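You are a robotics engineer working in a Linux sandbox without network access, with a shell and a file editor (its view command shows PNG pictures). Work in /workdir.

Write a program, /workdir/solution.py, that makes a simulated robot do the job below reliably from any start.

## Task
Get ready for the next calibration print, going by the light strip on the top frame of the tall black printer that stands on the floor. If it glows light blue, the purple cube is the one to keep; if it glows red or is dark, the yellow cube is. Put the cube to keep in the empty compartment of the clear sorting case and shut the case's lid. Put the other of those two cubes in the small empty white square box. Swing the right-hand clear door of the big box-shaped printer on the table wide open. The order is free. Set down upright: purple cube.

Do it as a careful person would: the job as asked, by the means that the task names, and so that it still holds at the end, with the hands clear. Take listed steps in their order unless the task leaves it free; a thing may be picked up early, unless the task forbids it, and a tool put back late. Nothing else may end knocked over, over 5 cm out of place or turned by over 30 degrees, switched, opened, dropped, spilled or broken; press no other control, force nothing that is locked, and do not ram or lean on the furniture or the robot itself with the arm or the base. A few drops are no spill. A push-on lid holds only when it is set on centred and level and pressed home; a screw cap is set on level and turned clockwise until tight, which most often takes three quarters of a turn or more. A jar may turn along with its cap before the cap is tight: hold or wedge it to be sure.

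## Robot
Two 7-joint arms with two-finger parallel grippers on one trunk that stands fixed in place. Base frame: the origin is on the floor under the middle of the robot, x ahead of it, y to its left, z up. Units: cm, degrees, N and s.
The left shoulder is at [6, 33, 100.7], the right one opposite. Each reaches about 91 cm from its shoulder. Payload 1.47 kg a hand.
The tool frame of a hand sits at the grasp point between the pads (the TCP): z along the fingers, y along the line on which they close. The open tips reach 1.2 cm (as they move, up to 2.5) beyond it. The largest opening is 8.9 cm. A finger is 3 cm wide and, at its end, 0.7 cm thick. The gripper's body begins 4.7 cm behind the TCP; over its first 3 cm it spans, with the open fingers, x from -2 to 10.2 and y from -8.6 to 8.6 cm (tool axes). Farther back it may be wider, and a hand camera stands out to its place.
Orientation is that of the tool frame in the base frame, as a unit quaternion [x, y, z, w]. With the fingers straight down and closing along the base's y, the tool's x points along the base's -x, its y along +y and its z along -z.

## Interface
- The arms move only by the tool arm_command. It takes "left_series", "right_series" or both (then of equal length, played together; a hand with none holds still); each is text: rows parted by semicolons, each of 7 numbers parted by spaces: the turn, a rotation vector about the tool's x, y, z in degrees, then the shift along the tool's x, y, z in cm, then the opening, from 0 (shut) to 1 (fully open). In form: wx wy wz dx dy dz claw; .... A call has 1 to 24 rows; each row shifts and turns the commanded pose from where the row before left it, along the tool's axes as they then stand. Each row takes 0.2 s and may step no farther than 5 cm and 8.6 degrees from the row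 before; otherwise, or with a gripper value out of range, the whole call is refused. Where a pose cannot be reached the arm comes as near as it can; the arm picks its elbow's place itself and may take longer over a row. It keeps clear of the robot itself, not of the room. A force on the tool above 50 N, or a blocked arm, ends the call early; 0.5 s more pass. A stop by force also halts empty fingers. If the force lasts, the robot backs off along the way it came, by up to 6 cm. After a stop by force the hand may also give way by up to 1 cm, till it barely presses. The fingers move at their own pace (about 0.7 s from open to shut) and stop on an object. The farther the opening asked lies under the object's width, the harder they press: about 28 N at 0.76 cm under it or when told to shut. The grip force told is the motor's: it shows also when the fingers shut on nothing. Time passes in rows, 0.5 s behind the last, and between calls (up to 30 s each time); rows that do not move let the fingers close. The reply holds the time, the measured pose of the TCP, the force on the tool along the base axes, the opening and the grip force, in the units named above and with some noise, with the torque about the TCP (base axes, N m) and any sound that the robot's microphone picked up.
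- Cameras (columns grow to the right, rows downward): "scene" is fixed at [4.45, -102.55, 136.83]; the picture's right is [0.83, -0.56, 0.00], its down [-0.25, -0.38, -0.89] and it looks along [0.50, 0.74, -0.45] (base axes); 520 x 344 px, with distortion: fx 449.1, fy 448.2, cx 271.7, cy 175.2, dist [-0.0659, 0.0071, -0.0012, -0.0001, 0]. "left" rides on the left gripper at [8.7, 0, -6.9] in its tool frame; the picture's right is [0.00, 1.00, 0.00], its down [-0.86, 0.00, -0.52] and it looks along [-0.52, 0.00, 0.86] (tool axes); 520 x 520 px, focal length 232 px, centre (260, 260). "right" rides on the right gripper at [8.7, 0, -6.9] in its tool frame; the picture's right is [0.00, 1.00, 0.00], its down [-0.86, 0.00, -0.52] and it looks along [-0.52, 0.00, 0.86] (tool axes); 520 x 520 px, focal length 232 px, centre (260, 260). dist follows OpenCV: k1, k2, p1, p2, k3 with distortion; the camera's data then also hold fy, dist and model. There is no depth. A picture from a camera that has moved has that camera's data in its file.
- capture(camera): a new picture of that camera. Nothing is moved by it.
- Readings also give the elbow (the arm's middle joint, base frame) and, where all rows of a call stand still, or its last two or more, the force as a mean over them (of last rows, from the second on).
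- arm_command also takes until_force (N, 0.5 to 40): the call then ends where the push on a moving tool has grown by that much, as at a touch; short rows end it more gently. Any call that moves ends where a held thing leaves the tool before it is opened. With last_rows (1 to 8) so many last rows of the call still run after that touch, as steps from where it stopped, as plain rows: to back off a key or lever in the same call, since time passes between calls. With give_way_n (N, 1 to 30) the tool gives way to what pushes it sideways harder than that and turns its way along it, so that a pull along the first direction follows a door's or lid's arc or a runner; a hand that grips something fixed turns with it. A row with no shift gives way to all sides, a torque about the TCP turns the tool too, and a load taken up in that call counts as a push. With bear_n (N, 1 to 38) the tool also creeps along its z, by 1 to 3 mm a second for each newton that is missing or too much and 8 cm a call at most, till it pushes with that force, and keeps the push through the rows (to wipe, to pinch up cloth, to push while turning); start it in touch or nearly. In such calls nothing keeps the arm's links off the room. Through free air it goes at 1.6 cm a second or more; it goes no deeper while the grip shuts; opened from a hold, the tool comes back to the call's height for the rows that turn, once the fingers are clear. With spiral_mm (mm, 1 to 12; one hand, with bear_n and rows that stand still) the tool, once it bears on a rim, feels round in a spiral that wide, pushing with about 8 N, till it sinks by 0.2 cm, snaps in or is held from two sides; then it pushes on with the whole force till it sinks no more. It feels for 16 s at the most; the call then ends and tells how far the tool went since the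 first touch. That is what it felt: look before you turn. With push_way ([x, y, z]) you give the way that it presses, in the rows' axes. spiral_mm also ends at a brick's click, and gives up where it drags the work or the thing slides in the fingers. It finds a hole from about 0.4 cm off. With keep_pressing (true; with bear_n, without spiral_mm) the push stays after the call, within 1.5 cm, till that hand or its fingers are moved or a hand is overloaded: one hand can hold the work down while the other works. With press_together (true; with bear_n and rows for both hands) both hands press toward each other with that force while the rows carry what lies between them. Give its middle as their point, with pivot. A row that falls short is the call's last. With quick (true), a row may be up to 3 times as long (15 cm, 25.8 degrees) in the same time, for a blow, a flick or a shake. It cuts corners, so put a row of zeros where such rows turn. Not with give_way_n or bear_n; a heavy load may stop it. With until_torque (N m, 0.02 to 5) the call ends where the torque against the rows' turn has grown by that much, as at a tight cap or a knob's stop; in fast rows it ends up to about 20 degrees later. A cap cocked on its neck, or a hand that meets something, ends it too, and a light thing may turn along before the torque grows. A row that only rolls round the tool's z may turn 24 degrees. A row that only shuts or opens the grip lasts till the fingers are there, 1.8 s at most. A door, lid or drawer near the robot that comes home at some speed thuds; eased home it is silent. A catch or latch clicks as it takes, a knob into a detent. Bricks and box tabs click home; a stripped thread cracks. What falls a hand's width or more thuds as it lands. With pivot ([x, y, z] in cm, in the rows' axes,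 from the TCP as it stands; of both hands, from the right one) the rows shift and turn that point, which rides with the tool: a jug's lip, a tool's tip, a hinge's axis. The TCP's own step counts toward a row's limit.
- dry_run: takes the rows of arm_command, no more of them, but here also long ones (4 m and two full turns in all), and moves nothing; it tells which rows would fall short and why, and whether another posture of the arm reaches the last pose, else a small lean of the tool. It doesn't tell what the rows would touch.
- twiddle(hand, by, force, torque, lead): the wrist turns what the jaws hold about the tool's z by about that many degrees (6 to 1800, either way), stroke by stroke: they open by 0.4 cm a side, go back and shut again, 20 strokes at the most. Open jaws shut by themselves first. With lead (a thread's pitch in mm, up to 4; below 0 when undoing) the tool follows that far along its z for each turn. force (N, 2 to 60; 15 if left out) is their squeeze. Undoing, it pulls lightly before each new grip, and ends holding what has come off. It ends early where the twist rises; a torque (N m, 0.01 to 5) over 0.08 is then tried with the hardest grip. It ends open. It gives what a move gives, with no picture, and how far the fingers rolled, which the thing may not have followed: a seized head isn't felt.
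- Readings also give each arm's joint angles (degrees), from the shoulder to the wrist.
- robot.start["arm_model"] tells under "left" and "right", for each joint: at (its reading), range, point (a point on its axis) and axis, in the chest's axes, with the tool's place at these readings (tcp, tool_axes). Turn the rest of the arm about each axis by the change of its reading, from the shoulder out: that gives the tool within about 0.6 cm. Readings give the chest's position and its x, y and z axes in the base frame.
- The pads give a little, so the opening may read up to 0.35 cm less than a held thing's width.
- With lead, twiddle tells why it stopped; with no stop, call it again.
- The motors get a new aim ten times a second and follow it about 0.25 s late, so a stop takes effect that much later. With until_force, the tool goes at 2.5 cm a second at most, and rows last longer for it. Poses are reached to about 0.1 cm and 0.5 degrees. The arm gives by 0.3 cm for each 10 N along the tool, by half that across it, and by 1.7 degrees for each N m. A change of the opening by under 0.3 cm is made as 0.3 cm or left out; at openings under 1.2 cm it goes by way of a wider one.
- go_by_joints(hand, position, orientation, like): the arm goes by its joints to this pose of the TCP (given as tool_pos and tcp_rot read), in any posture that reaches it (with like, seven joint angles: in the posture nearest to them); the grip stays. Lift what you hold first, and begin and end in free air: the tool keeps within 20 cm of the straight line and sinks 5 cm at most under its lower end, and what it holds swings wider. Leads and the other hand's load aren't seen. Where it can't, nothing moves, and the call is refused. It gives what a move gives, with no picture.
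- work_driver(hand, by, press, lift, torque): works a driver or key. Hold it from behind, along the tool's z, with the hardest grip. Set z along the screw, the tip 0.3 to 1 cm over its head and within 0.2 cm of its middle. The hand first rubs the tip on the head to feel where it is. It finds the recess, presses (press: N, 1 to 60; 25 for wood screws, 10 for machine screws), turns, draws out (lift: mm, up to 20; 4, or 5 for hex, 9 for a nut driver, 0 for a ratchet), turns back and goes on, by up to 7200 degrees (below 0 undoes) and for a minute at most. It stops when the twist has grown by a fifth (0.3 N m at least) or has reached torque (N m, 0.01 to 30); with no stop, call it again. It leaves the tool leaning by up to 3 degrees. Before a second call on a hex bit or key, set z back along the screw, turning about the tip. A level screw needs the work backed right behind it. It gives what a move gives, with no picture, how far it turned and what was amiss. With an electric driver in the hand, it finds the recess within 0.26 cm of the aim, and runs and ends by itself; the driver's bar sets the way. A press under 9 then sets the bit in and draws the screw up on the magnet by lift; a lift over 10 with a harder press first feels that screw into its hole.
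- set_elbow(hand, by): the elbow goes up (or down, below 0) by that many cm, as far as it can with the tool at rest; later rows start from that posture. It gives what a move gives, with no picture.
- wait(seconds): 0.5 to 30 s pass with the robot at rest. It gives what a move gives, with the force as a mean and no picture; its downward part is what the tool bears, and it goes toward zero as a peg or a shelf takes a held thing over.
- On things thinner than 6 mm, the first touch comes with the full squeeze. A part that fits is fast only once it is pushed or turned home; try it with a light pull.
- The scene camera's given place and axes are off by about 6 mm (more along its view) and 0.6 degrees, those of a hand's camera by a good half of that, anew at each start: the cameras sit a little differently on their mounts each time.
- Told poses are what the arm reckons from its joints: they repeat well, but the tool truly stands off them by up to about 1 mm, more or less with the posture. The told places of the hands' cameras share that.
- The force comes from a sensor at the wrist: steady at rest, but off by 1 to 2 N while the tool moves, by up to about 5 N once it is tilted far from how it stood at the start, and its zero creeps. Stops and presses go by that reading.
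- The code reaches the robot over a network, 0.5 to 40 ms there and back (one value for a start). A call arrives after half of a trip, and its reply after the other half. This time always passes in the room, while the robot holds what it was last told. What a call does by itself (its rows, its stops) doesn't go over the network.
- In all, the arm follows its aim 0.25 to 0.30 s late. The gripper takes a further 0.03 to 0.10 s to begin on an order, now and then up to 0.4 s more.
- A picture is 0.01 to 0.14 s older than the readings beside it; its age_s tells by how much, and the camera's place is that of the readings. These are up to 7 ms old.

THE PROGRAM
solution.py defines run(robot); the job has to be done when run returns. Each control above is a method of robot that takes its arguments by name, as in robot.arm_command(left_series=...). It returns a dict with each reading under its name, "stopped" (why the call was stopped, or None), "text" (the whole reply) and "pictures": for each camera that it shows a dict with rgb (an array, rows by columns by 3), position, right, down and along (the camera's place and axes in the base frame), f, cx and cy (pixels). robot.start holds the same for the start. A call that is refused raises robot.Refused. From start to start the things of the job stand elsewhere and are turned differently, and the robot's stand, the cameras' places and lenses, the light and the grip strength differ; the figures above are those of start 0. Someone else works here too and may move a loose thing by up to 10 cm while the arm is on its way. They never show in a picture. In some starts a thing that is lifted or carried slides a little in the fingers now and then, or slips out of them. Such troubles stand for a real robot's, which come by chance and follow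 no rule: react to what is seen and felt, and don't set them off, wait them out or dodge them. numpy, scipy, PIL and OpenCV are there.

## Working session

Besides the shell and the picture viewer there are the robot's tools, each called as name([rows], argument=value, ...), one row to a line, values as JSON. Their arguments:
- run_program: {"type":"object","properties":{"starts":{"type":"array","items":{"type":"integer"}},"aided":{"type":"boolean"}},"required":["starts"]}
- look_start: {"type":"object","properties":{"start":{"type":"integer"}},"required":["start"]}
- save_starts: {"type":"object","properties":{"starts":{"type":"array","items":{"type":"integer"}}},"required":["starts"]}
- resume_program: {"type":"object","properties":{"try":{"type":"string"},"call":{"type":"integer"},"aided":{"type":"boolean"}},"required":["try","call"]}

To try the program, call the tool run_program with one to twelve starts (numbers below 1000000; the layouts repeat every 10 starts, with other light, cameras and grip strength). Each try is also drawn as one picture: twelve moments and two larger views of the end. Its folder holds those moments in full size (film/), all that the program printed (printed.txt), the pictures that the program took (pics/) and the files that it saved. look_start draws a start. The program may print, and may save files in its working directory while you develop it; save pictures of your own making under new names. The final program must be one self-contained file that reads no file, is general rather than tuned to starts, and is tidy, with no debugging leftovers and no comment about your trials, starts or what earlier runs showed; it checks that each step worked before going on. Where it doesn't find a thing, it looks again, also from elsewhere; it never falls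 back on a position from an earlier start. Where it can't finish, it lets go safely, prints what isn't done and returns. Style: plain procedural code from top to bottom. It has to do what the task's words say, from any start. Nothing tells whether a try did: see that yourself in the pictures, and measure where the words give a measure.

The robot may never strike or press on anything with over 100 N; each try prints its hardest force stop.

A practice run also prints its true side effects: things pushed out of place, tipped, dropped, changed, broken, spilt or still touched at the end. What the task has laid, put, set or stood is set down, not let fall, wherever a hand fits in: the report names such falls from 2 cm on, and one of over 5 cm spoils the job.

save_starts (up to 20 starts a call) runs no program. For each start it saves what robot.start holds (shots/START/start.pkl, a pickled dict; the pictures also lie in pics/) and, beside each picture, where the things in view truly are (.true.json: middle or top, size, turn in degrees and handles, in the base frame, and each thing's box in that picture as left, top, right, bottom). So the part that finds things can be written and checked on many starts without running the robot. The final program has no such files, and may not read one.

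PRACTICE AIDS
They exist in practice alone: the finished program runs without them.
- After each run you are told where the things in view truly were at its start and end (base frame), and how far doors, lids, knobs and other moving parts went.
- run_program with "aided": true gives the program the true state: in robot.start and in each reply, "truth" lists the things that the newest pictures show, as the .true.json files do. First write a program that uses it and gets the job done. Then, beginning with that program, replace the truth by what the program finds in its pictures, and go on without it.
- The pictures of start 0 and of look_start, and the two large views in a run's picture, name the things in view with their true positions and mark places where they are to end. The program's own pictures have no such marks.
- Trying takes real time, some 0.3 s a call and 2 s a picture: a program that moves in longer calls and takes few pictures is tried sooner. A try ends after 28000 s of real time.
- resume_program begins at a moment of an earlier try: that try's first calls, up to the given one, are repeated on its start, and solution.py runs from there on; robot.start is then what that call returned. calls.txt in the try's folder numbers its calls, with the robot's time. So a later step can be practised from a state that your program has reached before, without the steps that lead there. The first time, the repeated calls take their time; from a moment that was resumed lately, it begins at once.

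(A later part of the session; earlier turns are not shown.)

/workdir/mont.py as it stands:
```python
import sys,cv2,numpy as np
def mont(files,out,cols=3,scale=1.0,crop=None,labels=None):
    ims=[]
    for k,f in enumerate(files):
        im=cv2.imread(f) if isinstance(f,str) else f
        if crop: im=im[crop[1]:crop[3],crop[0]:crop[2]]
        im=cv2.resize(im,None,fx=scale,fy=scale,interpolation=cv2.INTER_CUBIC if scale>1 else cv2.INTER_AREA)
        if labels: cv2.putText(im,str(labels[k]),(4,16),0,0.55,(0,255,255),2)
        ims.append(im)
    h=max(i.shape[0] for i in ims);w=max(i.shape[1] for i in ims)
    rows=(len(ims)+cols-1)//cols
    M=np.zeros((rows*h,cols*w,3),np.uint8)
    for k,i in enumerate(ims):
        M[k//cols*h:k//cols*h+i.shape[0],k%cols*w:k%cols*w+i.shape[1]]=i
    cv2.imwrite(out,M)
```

View /workdir/v/a.png

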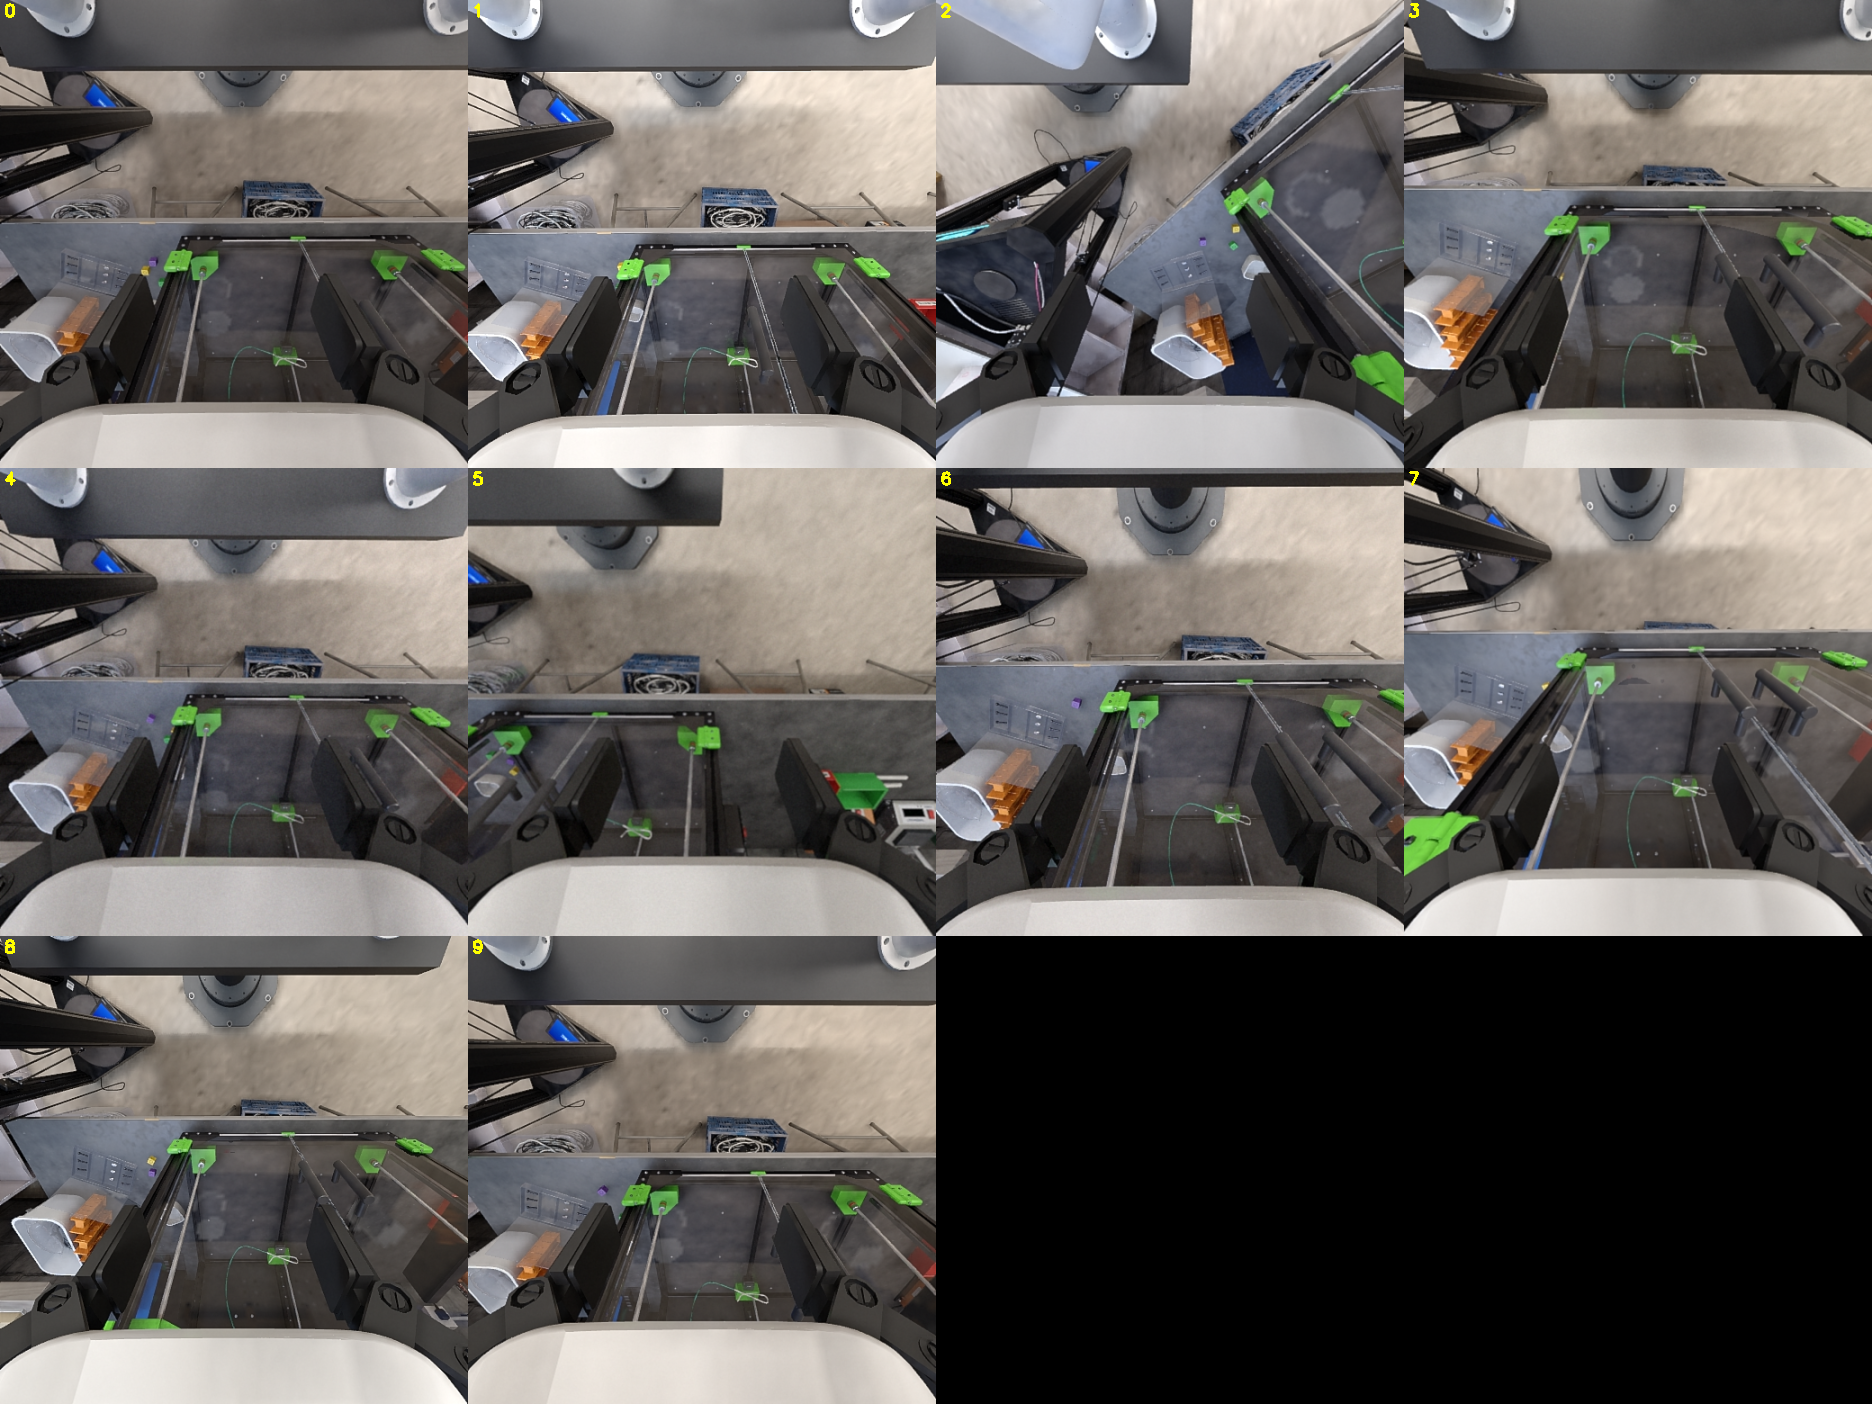

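View /workdir/v/b.png

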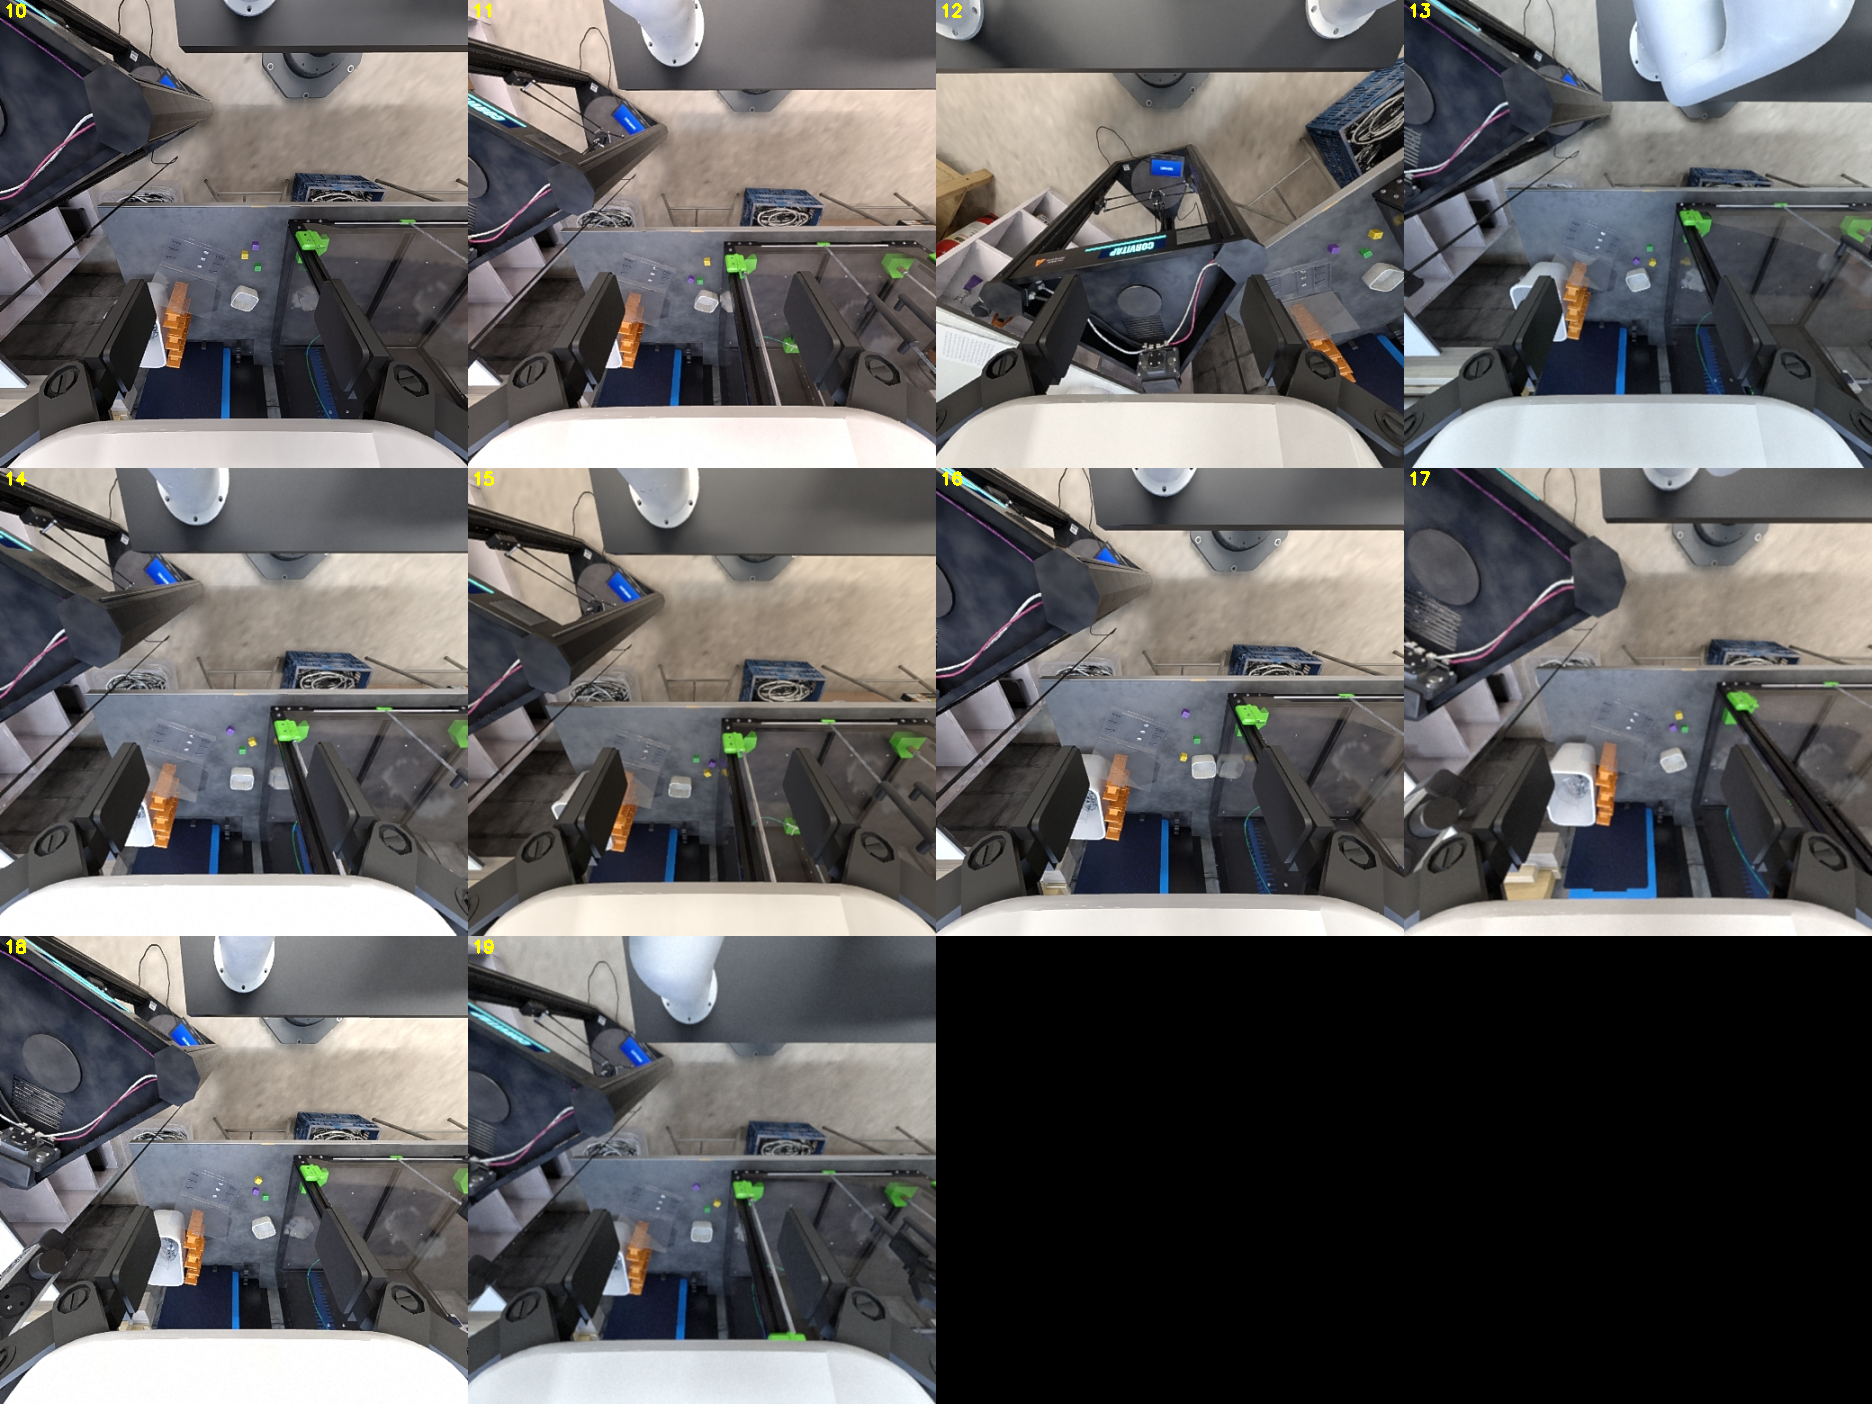

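View /workdir/v/c.png

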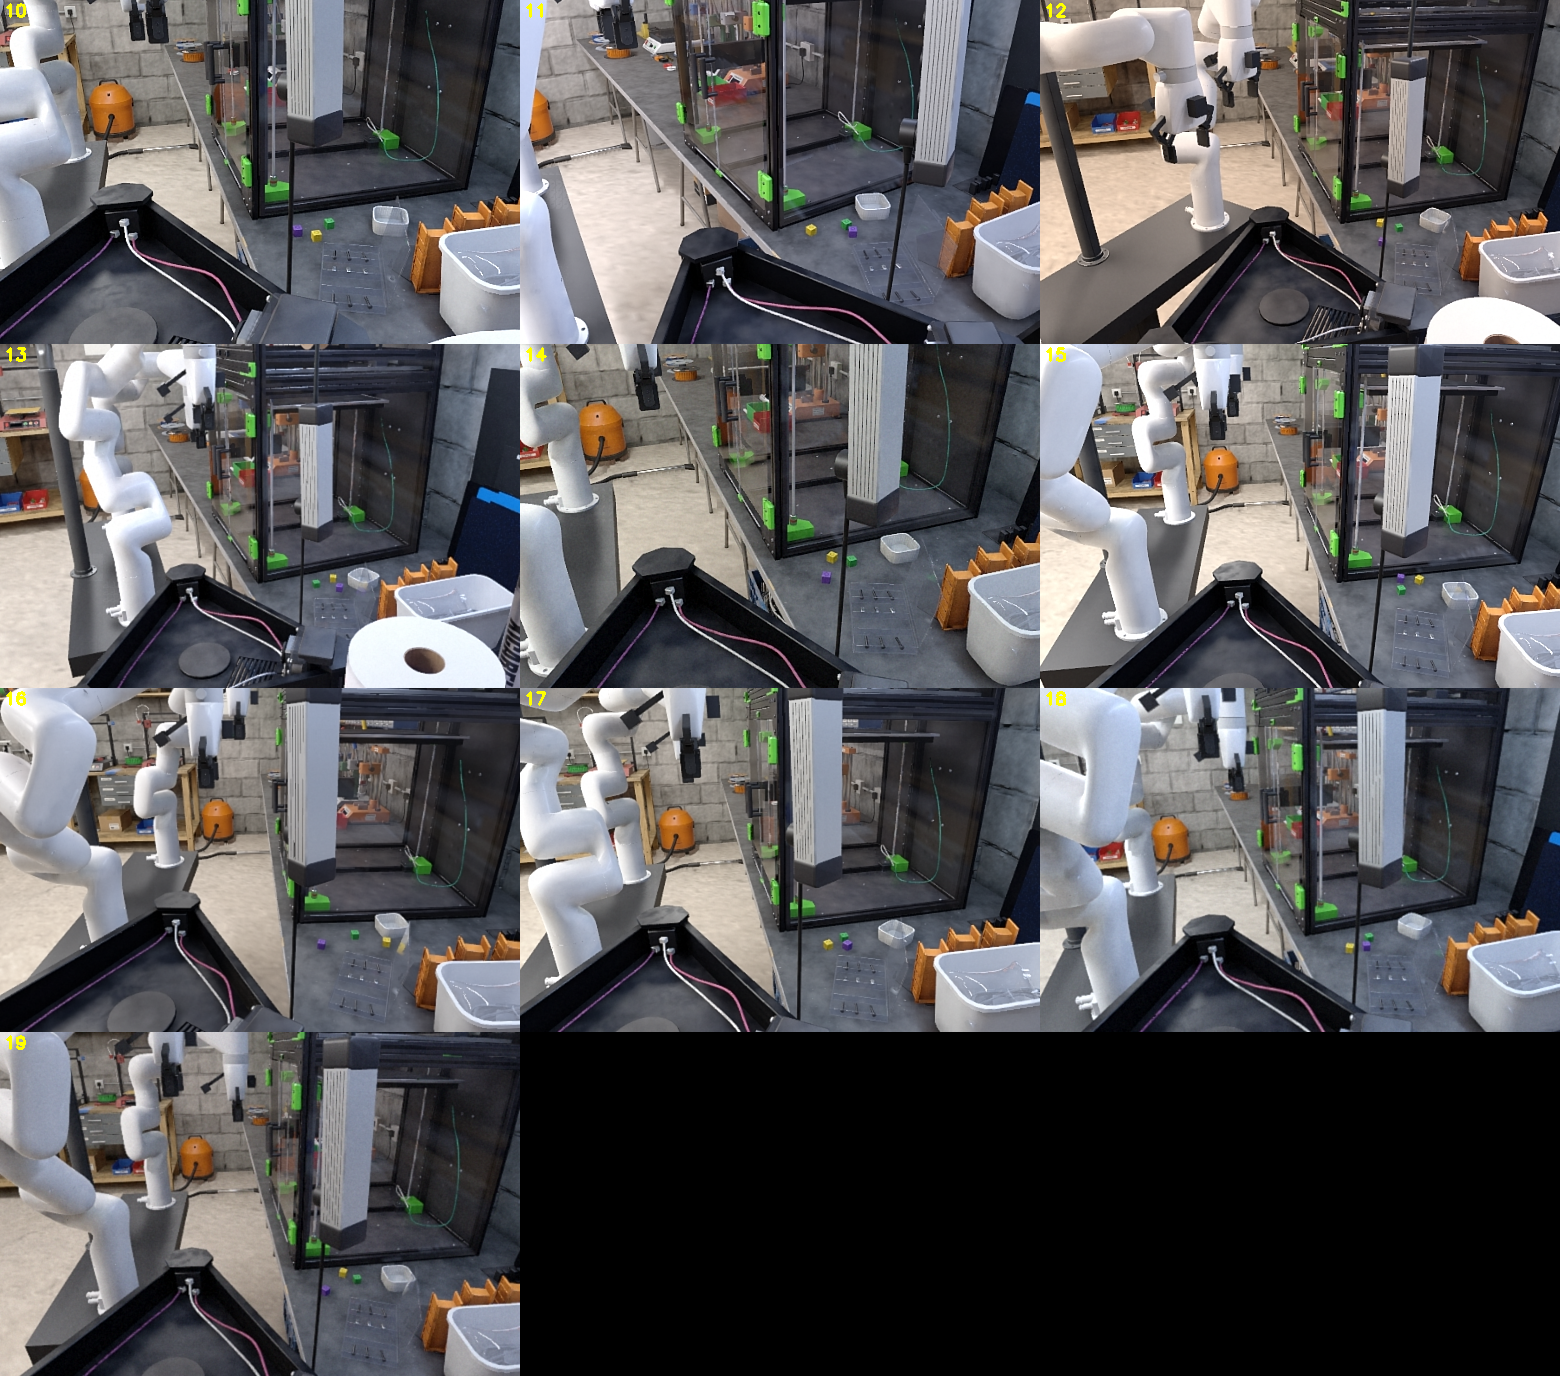

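```bash
cd /workdir; cat > tl.py <<'E'
import pickle,json,numpy as np,cv2,glob,os
from scipy.spatial.transform import Rotation as Rot
from mont import mont
# room frame := base frame of layout 0 ; base = Rz(yaw) room + t
def Rz(d):
    a=np.radians(d);c,s=np.cos(a),np.sin(a);return np.array([[c,-s,0],[s,c,0],[0,0,1.]])
STAND={0:(0,0,0),1:(5,0,0),3:(-10,-5,0),4:(0,5,0),5:(5,0,0),6:(0,5,0),7:(0,5,0),8:(0,5,0),9:(0,0,0)}
_t=-Rz(45)@np.array([-15,-30,0]);STAND[2]=(_t[0],_t[1],45)
def room_T(start):
    x,y,a=STAND[start%10];return Rz(a),np.array([x,y,0.])
def to_room(pic,start):
    R,t=room_T(start);p=dict(pic)
    p['position']=R.T@(np.array(pic['position'])-t)
    for k in('right','down','along'):p[k]=R.T@np.array(pic[k])
    return p
def st(i): return pickle.load(open(f'/workdir/shots/{i}/start.pkl','rb'))
def sp(i,c): return to_room(st(i)['pictures'][c],i)
def loadpic(path,start=None):
    p=json.load(open(path[:-4]+'.json'))
    for k in('position','right','down','along'):p[k]=np.array(p[k],float)
    p['rgb']=cv2.imread(path)[:,:,::-1].copy()
    return p if start is None else to_room(p,start)
def proj(p,P):
    P=np.atleast_2d(np.asarray(P,float))-p['position']
    z=P@p['along'];x=P@p['right']/z;y=P@p['down']/z
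    if 'dist' in p:
        k1,k2,p1,p2,k3=p['dist'];r=x*x+y*y;g=1+k1*r+k2*r*r+k3*r**3
        x,y=x*g+2*p1*x*y+p2*(r+2*x*x),y*g+p1*(r+2*y*y)+2*p2*x*y
    uv=np.stack([p['cx']+p['f']*x,p['cy']+p.get('fy',p['f'])*y],1)
    uv[z<0.5]=np.nan
    return uv
def ray(p,u,v):
    x=(u-p['cx'])/p['f'];y=(v-p['cy'])/p.get('fy',p['f'])
    if 'dist' in p:
        x,y=cv2.undistortPoints(np.array([[[x,y]]],float),np.eye(3),np.array(p['dist']))[0,0]
    d=p['along']+x*p['right']+y*p['down'];return d/np.linalg.norm(d)
def onz(p,u,v,z):
    d=ray(p,u,v);return p['position']+d*(z-p['position'][2])/d[2]
def onx(p,u,v,x):
    d=ray(p,u,v);return p['position']+d*(x-p['position'][0])/d[0]
def ony(p,u,v,y):
    d=ray(p,u,v);return p['position']+d*(y-p['position'][1])/d[1]
def tri(obs):
    A=np.zeros((3,3));b=np.zeros(3)
    for p,u,v in obs:
        d=ray(p,u,v);M=np.eye(3)-np.outer(d,d);A+=M;b+=M@p['position']
    X=np.linalg.solve(A,b)
    return X.round(2),[round(float(np.linalg.norm(proj(p,X)[0]-(u,v))),1) for p,u,v in obs]
def zoom(p,box=None,s=3,grid=20,lines=(),pts=()):
    im=p['rgb'][:,:,::-1]
    if box is None: box=(0,0,im.shape[1],im.shape[0])
    x0,y0,x1,y1=box
    im=cv2.resize(np.ascontiguousarray(im[y0:y1,x0:x1]),None,fx=s,fy=s,interpolation=cv2.INTER_CUBIC)
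    if grid:
        for x in range(-(-x0//grid)*grid,x1,grid):
            X=int((x-x0)*s);cv2.line(im,(X,0),(X,8),(0,255,255),1);cv2.putText(im,str(x),(X-10,20),0,0.36,(0,255,255),1)
            for y in range(-(-y0//grid)*grid,y1,grid): cv2.circle(im,(X,int((y-y0)*s)),1,(0,255,255),-1)
        for y in range(-(-y0//grid)*grid,y1,grid):
            Y=int((y-y0)*s);cv2.line(im,(0,Y),(8,Y),(0,255,255),1);cv2.putText(im,str(y),(10,Y+4),0,0.36,(0,255,255),1)
    for L in lines:
        a,b=np.array(L[0],float),np.array(L[1],float);col=L[2] if len(L)>2 else (0,0,255)
        uv=(proj(p,a+np.linspace(0,1,25)[:,None]*(b-a))-(x0,y0))*s
        for q,r in zip(uv,uv[1:]):
            if np.all(np.abs([q,r])<5000): cv2.line(im,tuple(np.int32(q*16)),tuple(np.int32(r*16)),col,1,cv2.LINE_AA,4)
    for P in pts:
        q=(proj(p,P)[0]-(x0,y0))*s
        if np.all(np.abs(q)<5000): cv2.drawMarker(im,tuple(np.int32(q)),(255,0,255),cv2.MARKER_CROSS,10,1)
    return im
def boxlines(c,h,yaw=0,col=(0,0,255)):
    R=Rz(yaw);V=[np.array(c)+R@(np.array(h)*s) for s in [(a,b,d) for a in(-1,1) for b in(-1,1) for d in(-1,1)]]
    return [(V[i],V[j],col) for i in range(8) for j in range(i+1,8) if bin(i^j).count('1')==1]
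def gam(p,g=0.6):
    q=dict(p);q['rgb']=(255*(p['rgb']/255.)**g).astype(np.uint8);return q
E
python3 -c "
from tl import *
print(STAND[2], room_T(2)[0]@[53.5,-16.9,0]+room_T(2)[1])
cv2.imwrite('v/a.png',zoom(gam(sp(2,'right')),None,3))
cv2.imwrite('v/b.png',zoom(gam(sp(5,'right')),None,3))
cv2.imwrite('v/c.png',zoom(gam(sp(8,'scene')),None,3))
"
```

```text
(np.float64(-10.60660171779821), np.float64(31.81980515339464), 45) [39.17371568 57.69991334  0.        ]
```

View /workdir/v/a.png

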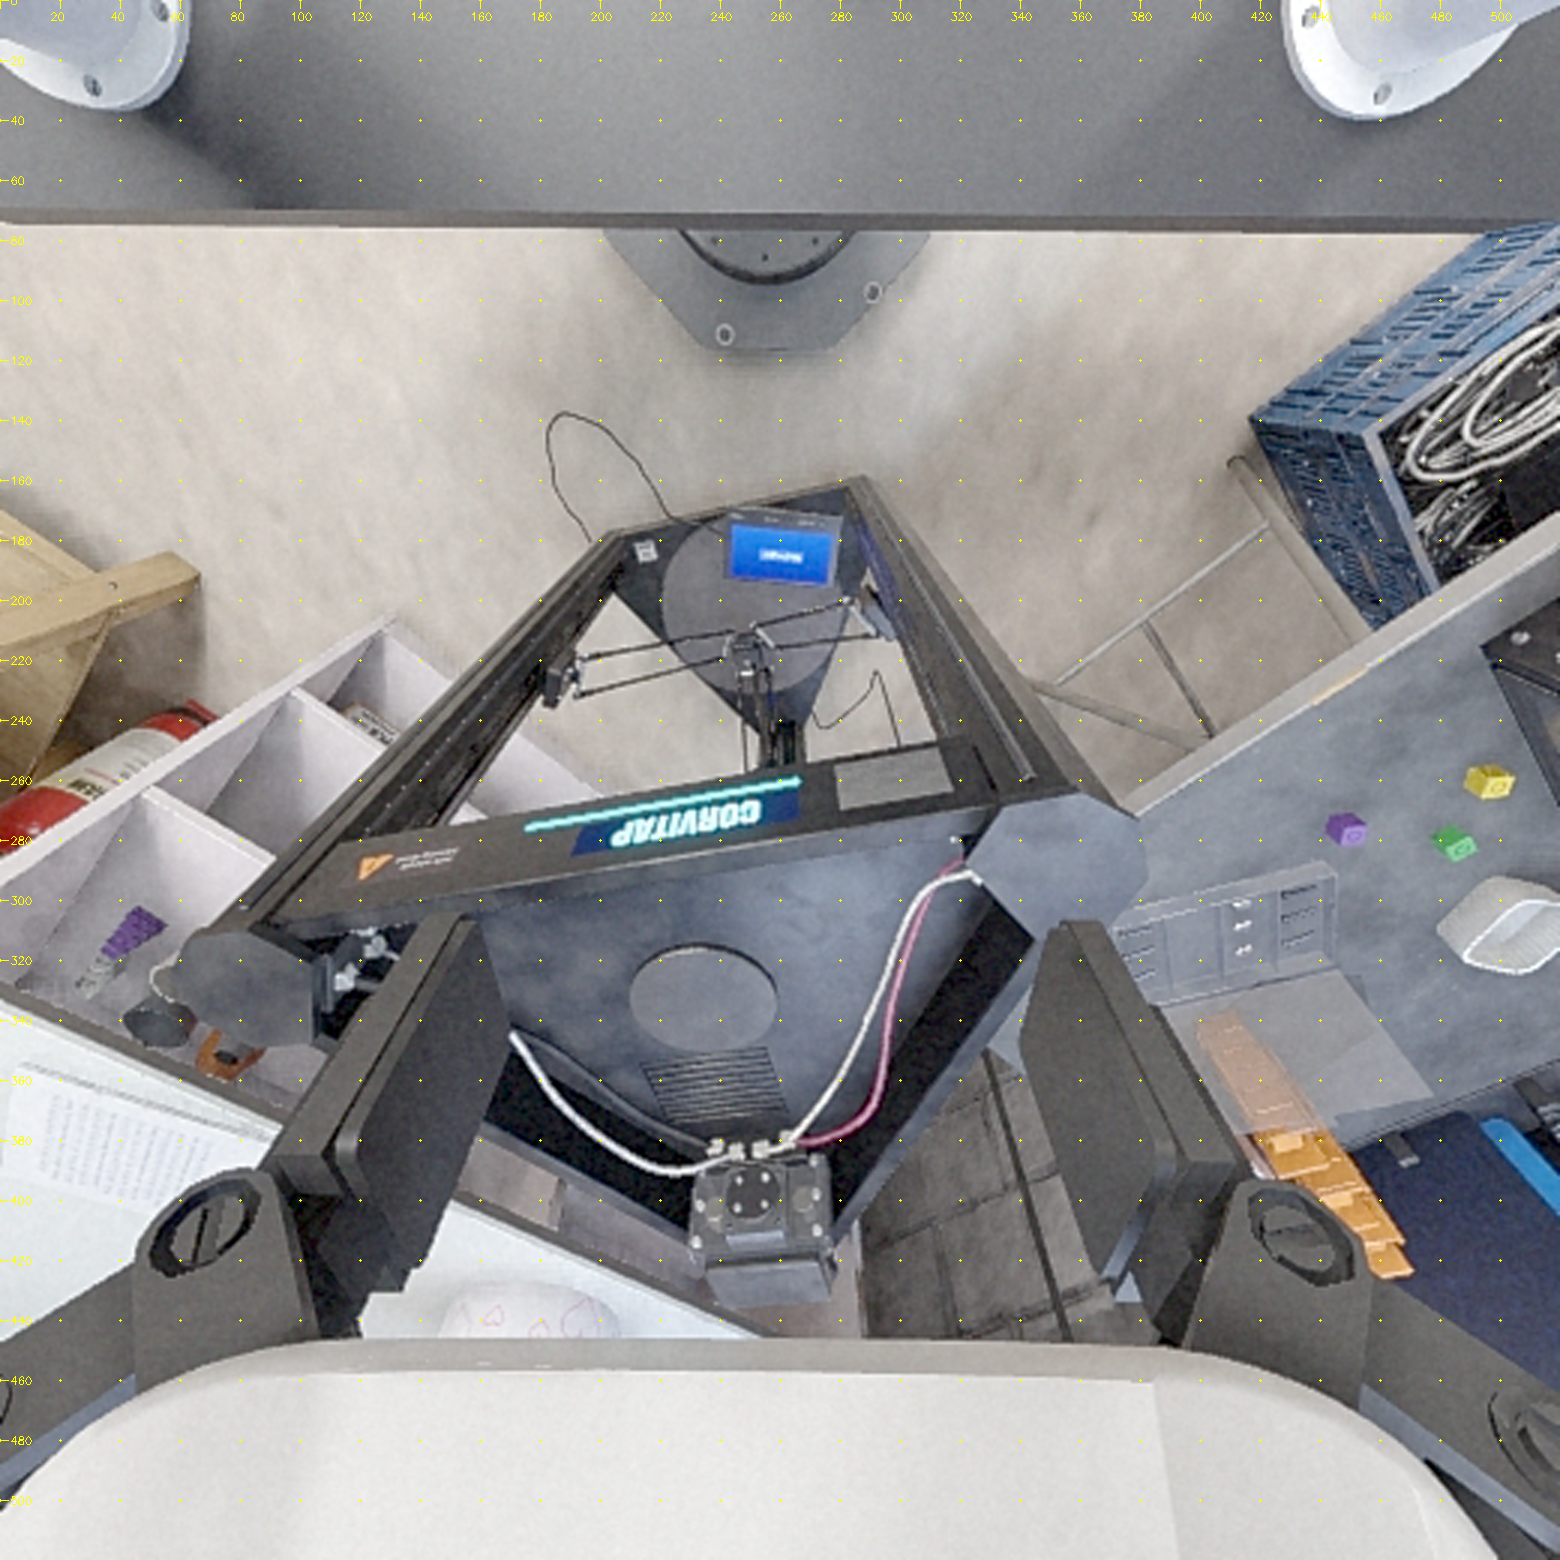

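View /workdir/v/b.png

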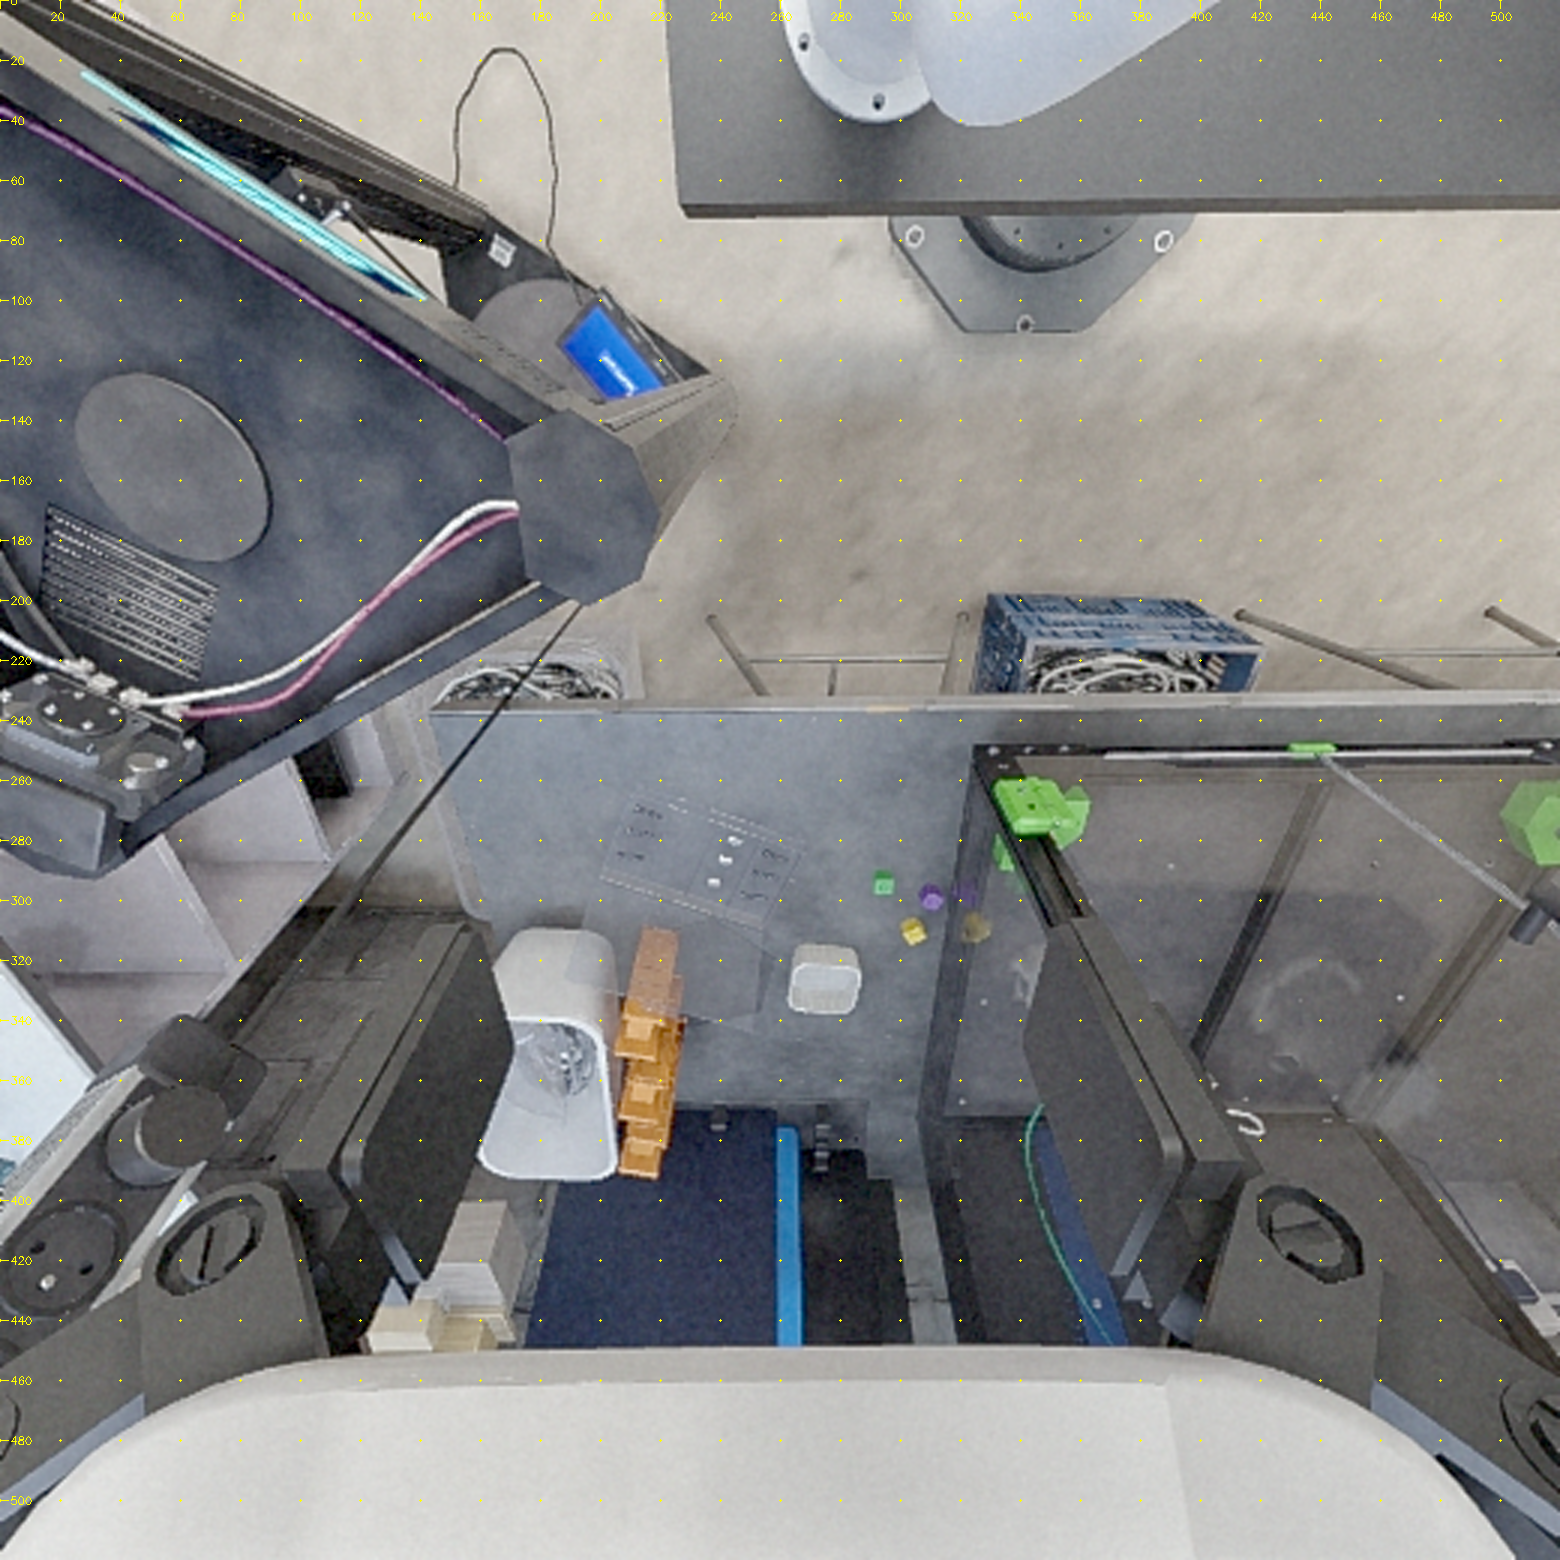

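View /workdir/v/c.png

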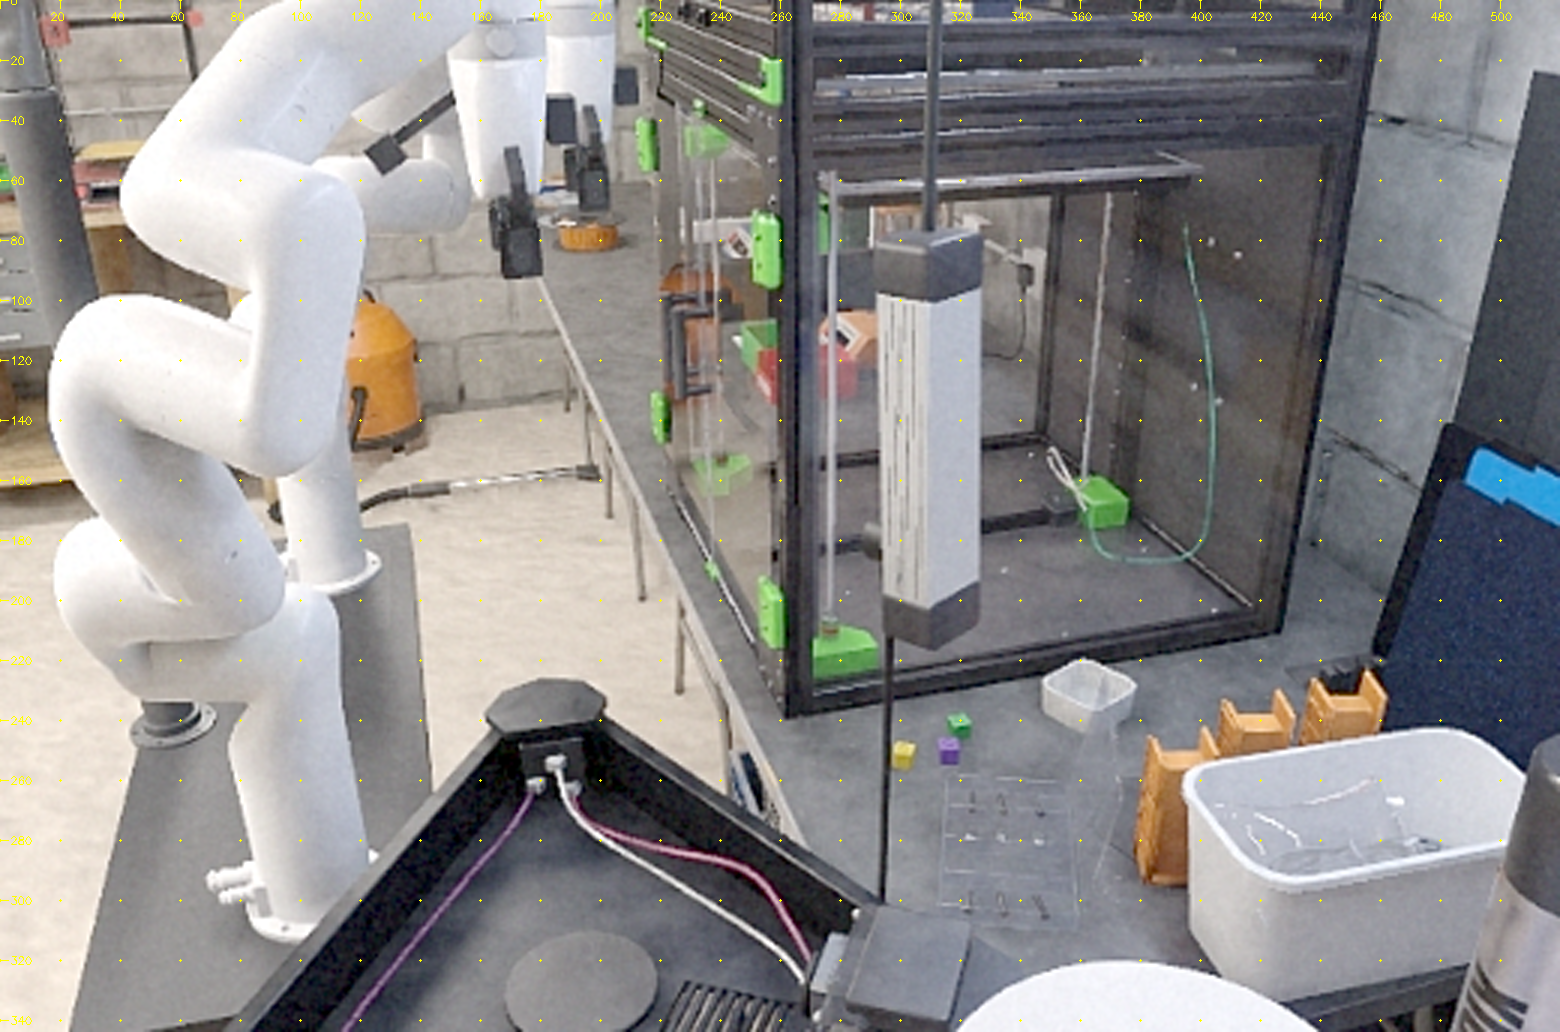

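```bash
cd /workdir; python3 -c "
from tl import *
a=sp(2,'right');b=sp(5,'right');c=sp(8,'scene')
print('strip R',tri([(a,266.5,260),(b,142,99.5)]))
print('strip L',tri([(a,175,276),(b,27.5,24.5)]))
print('corner cap',tri([(a,353,288),(b,195,169),(c,182,236)]))
print('disc',tri([(a,234.5,333),(b,58,156),(c,194,329)]))
print('motor',tri([(a,251,397),(b,27,235)]))
print('printer corner',tri([(a,494,216),(b,324.5,248.5),(c,261.5,239)]))
print('hinge low',tri([(b,344,269),(c,257,204)]))
print('printer back corner', onz(c,427,210,72), onz(b,306,373,72))
print('table', onz(b,143,237,72), onz(b,500,234,72), onz(b,156,305,72), onz(c,275,302,72))
print('left cap', onz(a,82,330,99.5))
print('tub', [onz(c,*u,83) for u in [(396,260),(425,295),(487,245)]], [onz(b,*u,83) for u in [(170,340),(203,340),(205,392),(160,390)]])
print('orange', onz(c,384,294,72), onz(b,214,310,72),onz(b,225,310,72))
print('cord',tri([(b,150,250),(c,294,300)]))
cv2.imwrite('v/a.png',zoom(gam(sp(7,'left')),None,3))
cv2.imwrite('v/b.png',zoom(gam(sp(4,'scene')),None,3))
cv2.imwrite('v/c.png',zoom(gam(sp(12,'scene')),None,3))
"
```

```text
strip R (array([ 17.71, -58.  ,  91.29]), [0.8, 0.9])
strip L (array([  9.1 , -71.92,  90.56]), [1.0, 1.7])
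corner cap (array([ 26.84, -49.89,  97.25]), [1.6, 0.9, 1.3])
disc (array([ 25.54, -74.55,  91.4 ]), [0.9, 1.6, 1.0])
motor (array([ 38.88, -83.36,  95.47]), [0.4, 0.5])
printer corner (array([ 54.38, -20.04,  72.22]), [2.1, 0.4, 1.3])
hinge low (array([ 53.64, -17.86,  84.26]), [1.1, 0.9])
printer back corner [118.03066897 -20.15773155  72.        ] [118.04087085 -19.14235857  72.        ]
table [ 50.4710909  -74.86039047  72.        ] [49.6534375  31.77976231 72.        ] [ 77.43127984 -77.23197444  72.        ] [ 49.22328479 -50.84539749  72.        ]
left cap [  3.32846381 -82.54584043  99.5       ]
tub [array([ 81.39038165, -56.65781283,  83.        ]), array([ 80.67078129, -71.25040307,  83.        ]), array([110.01237467, -58.4622389 ,  83.        ])] [array([ 82.85413336, -69.64628401,  83.        ]), array([ 82.87923539, -58.71639342,  83.        ]), array([113.50389304, -61.83615572,  83.        ]), array([112.0441263 , -79.48695202,  83.        ])]
orange [ 79.0872656  -56.81081505  72.        ] [ 79.88829618 -56.61701323  72.        ] [ 79.89649589 -52.59922732  72.        ]
cord (array([ 48.19, -66.58,  85.7 ]), [2.7, 2.9])
```

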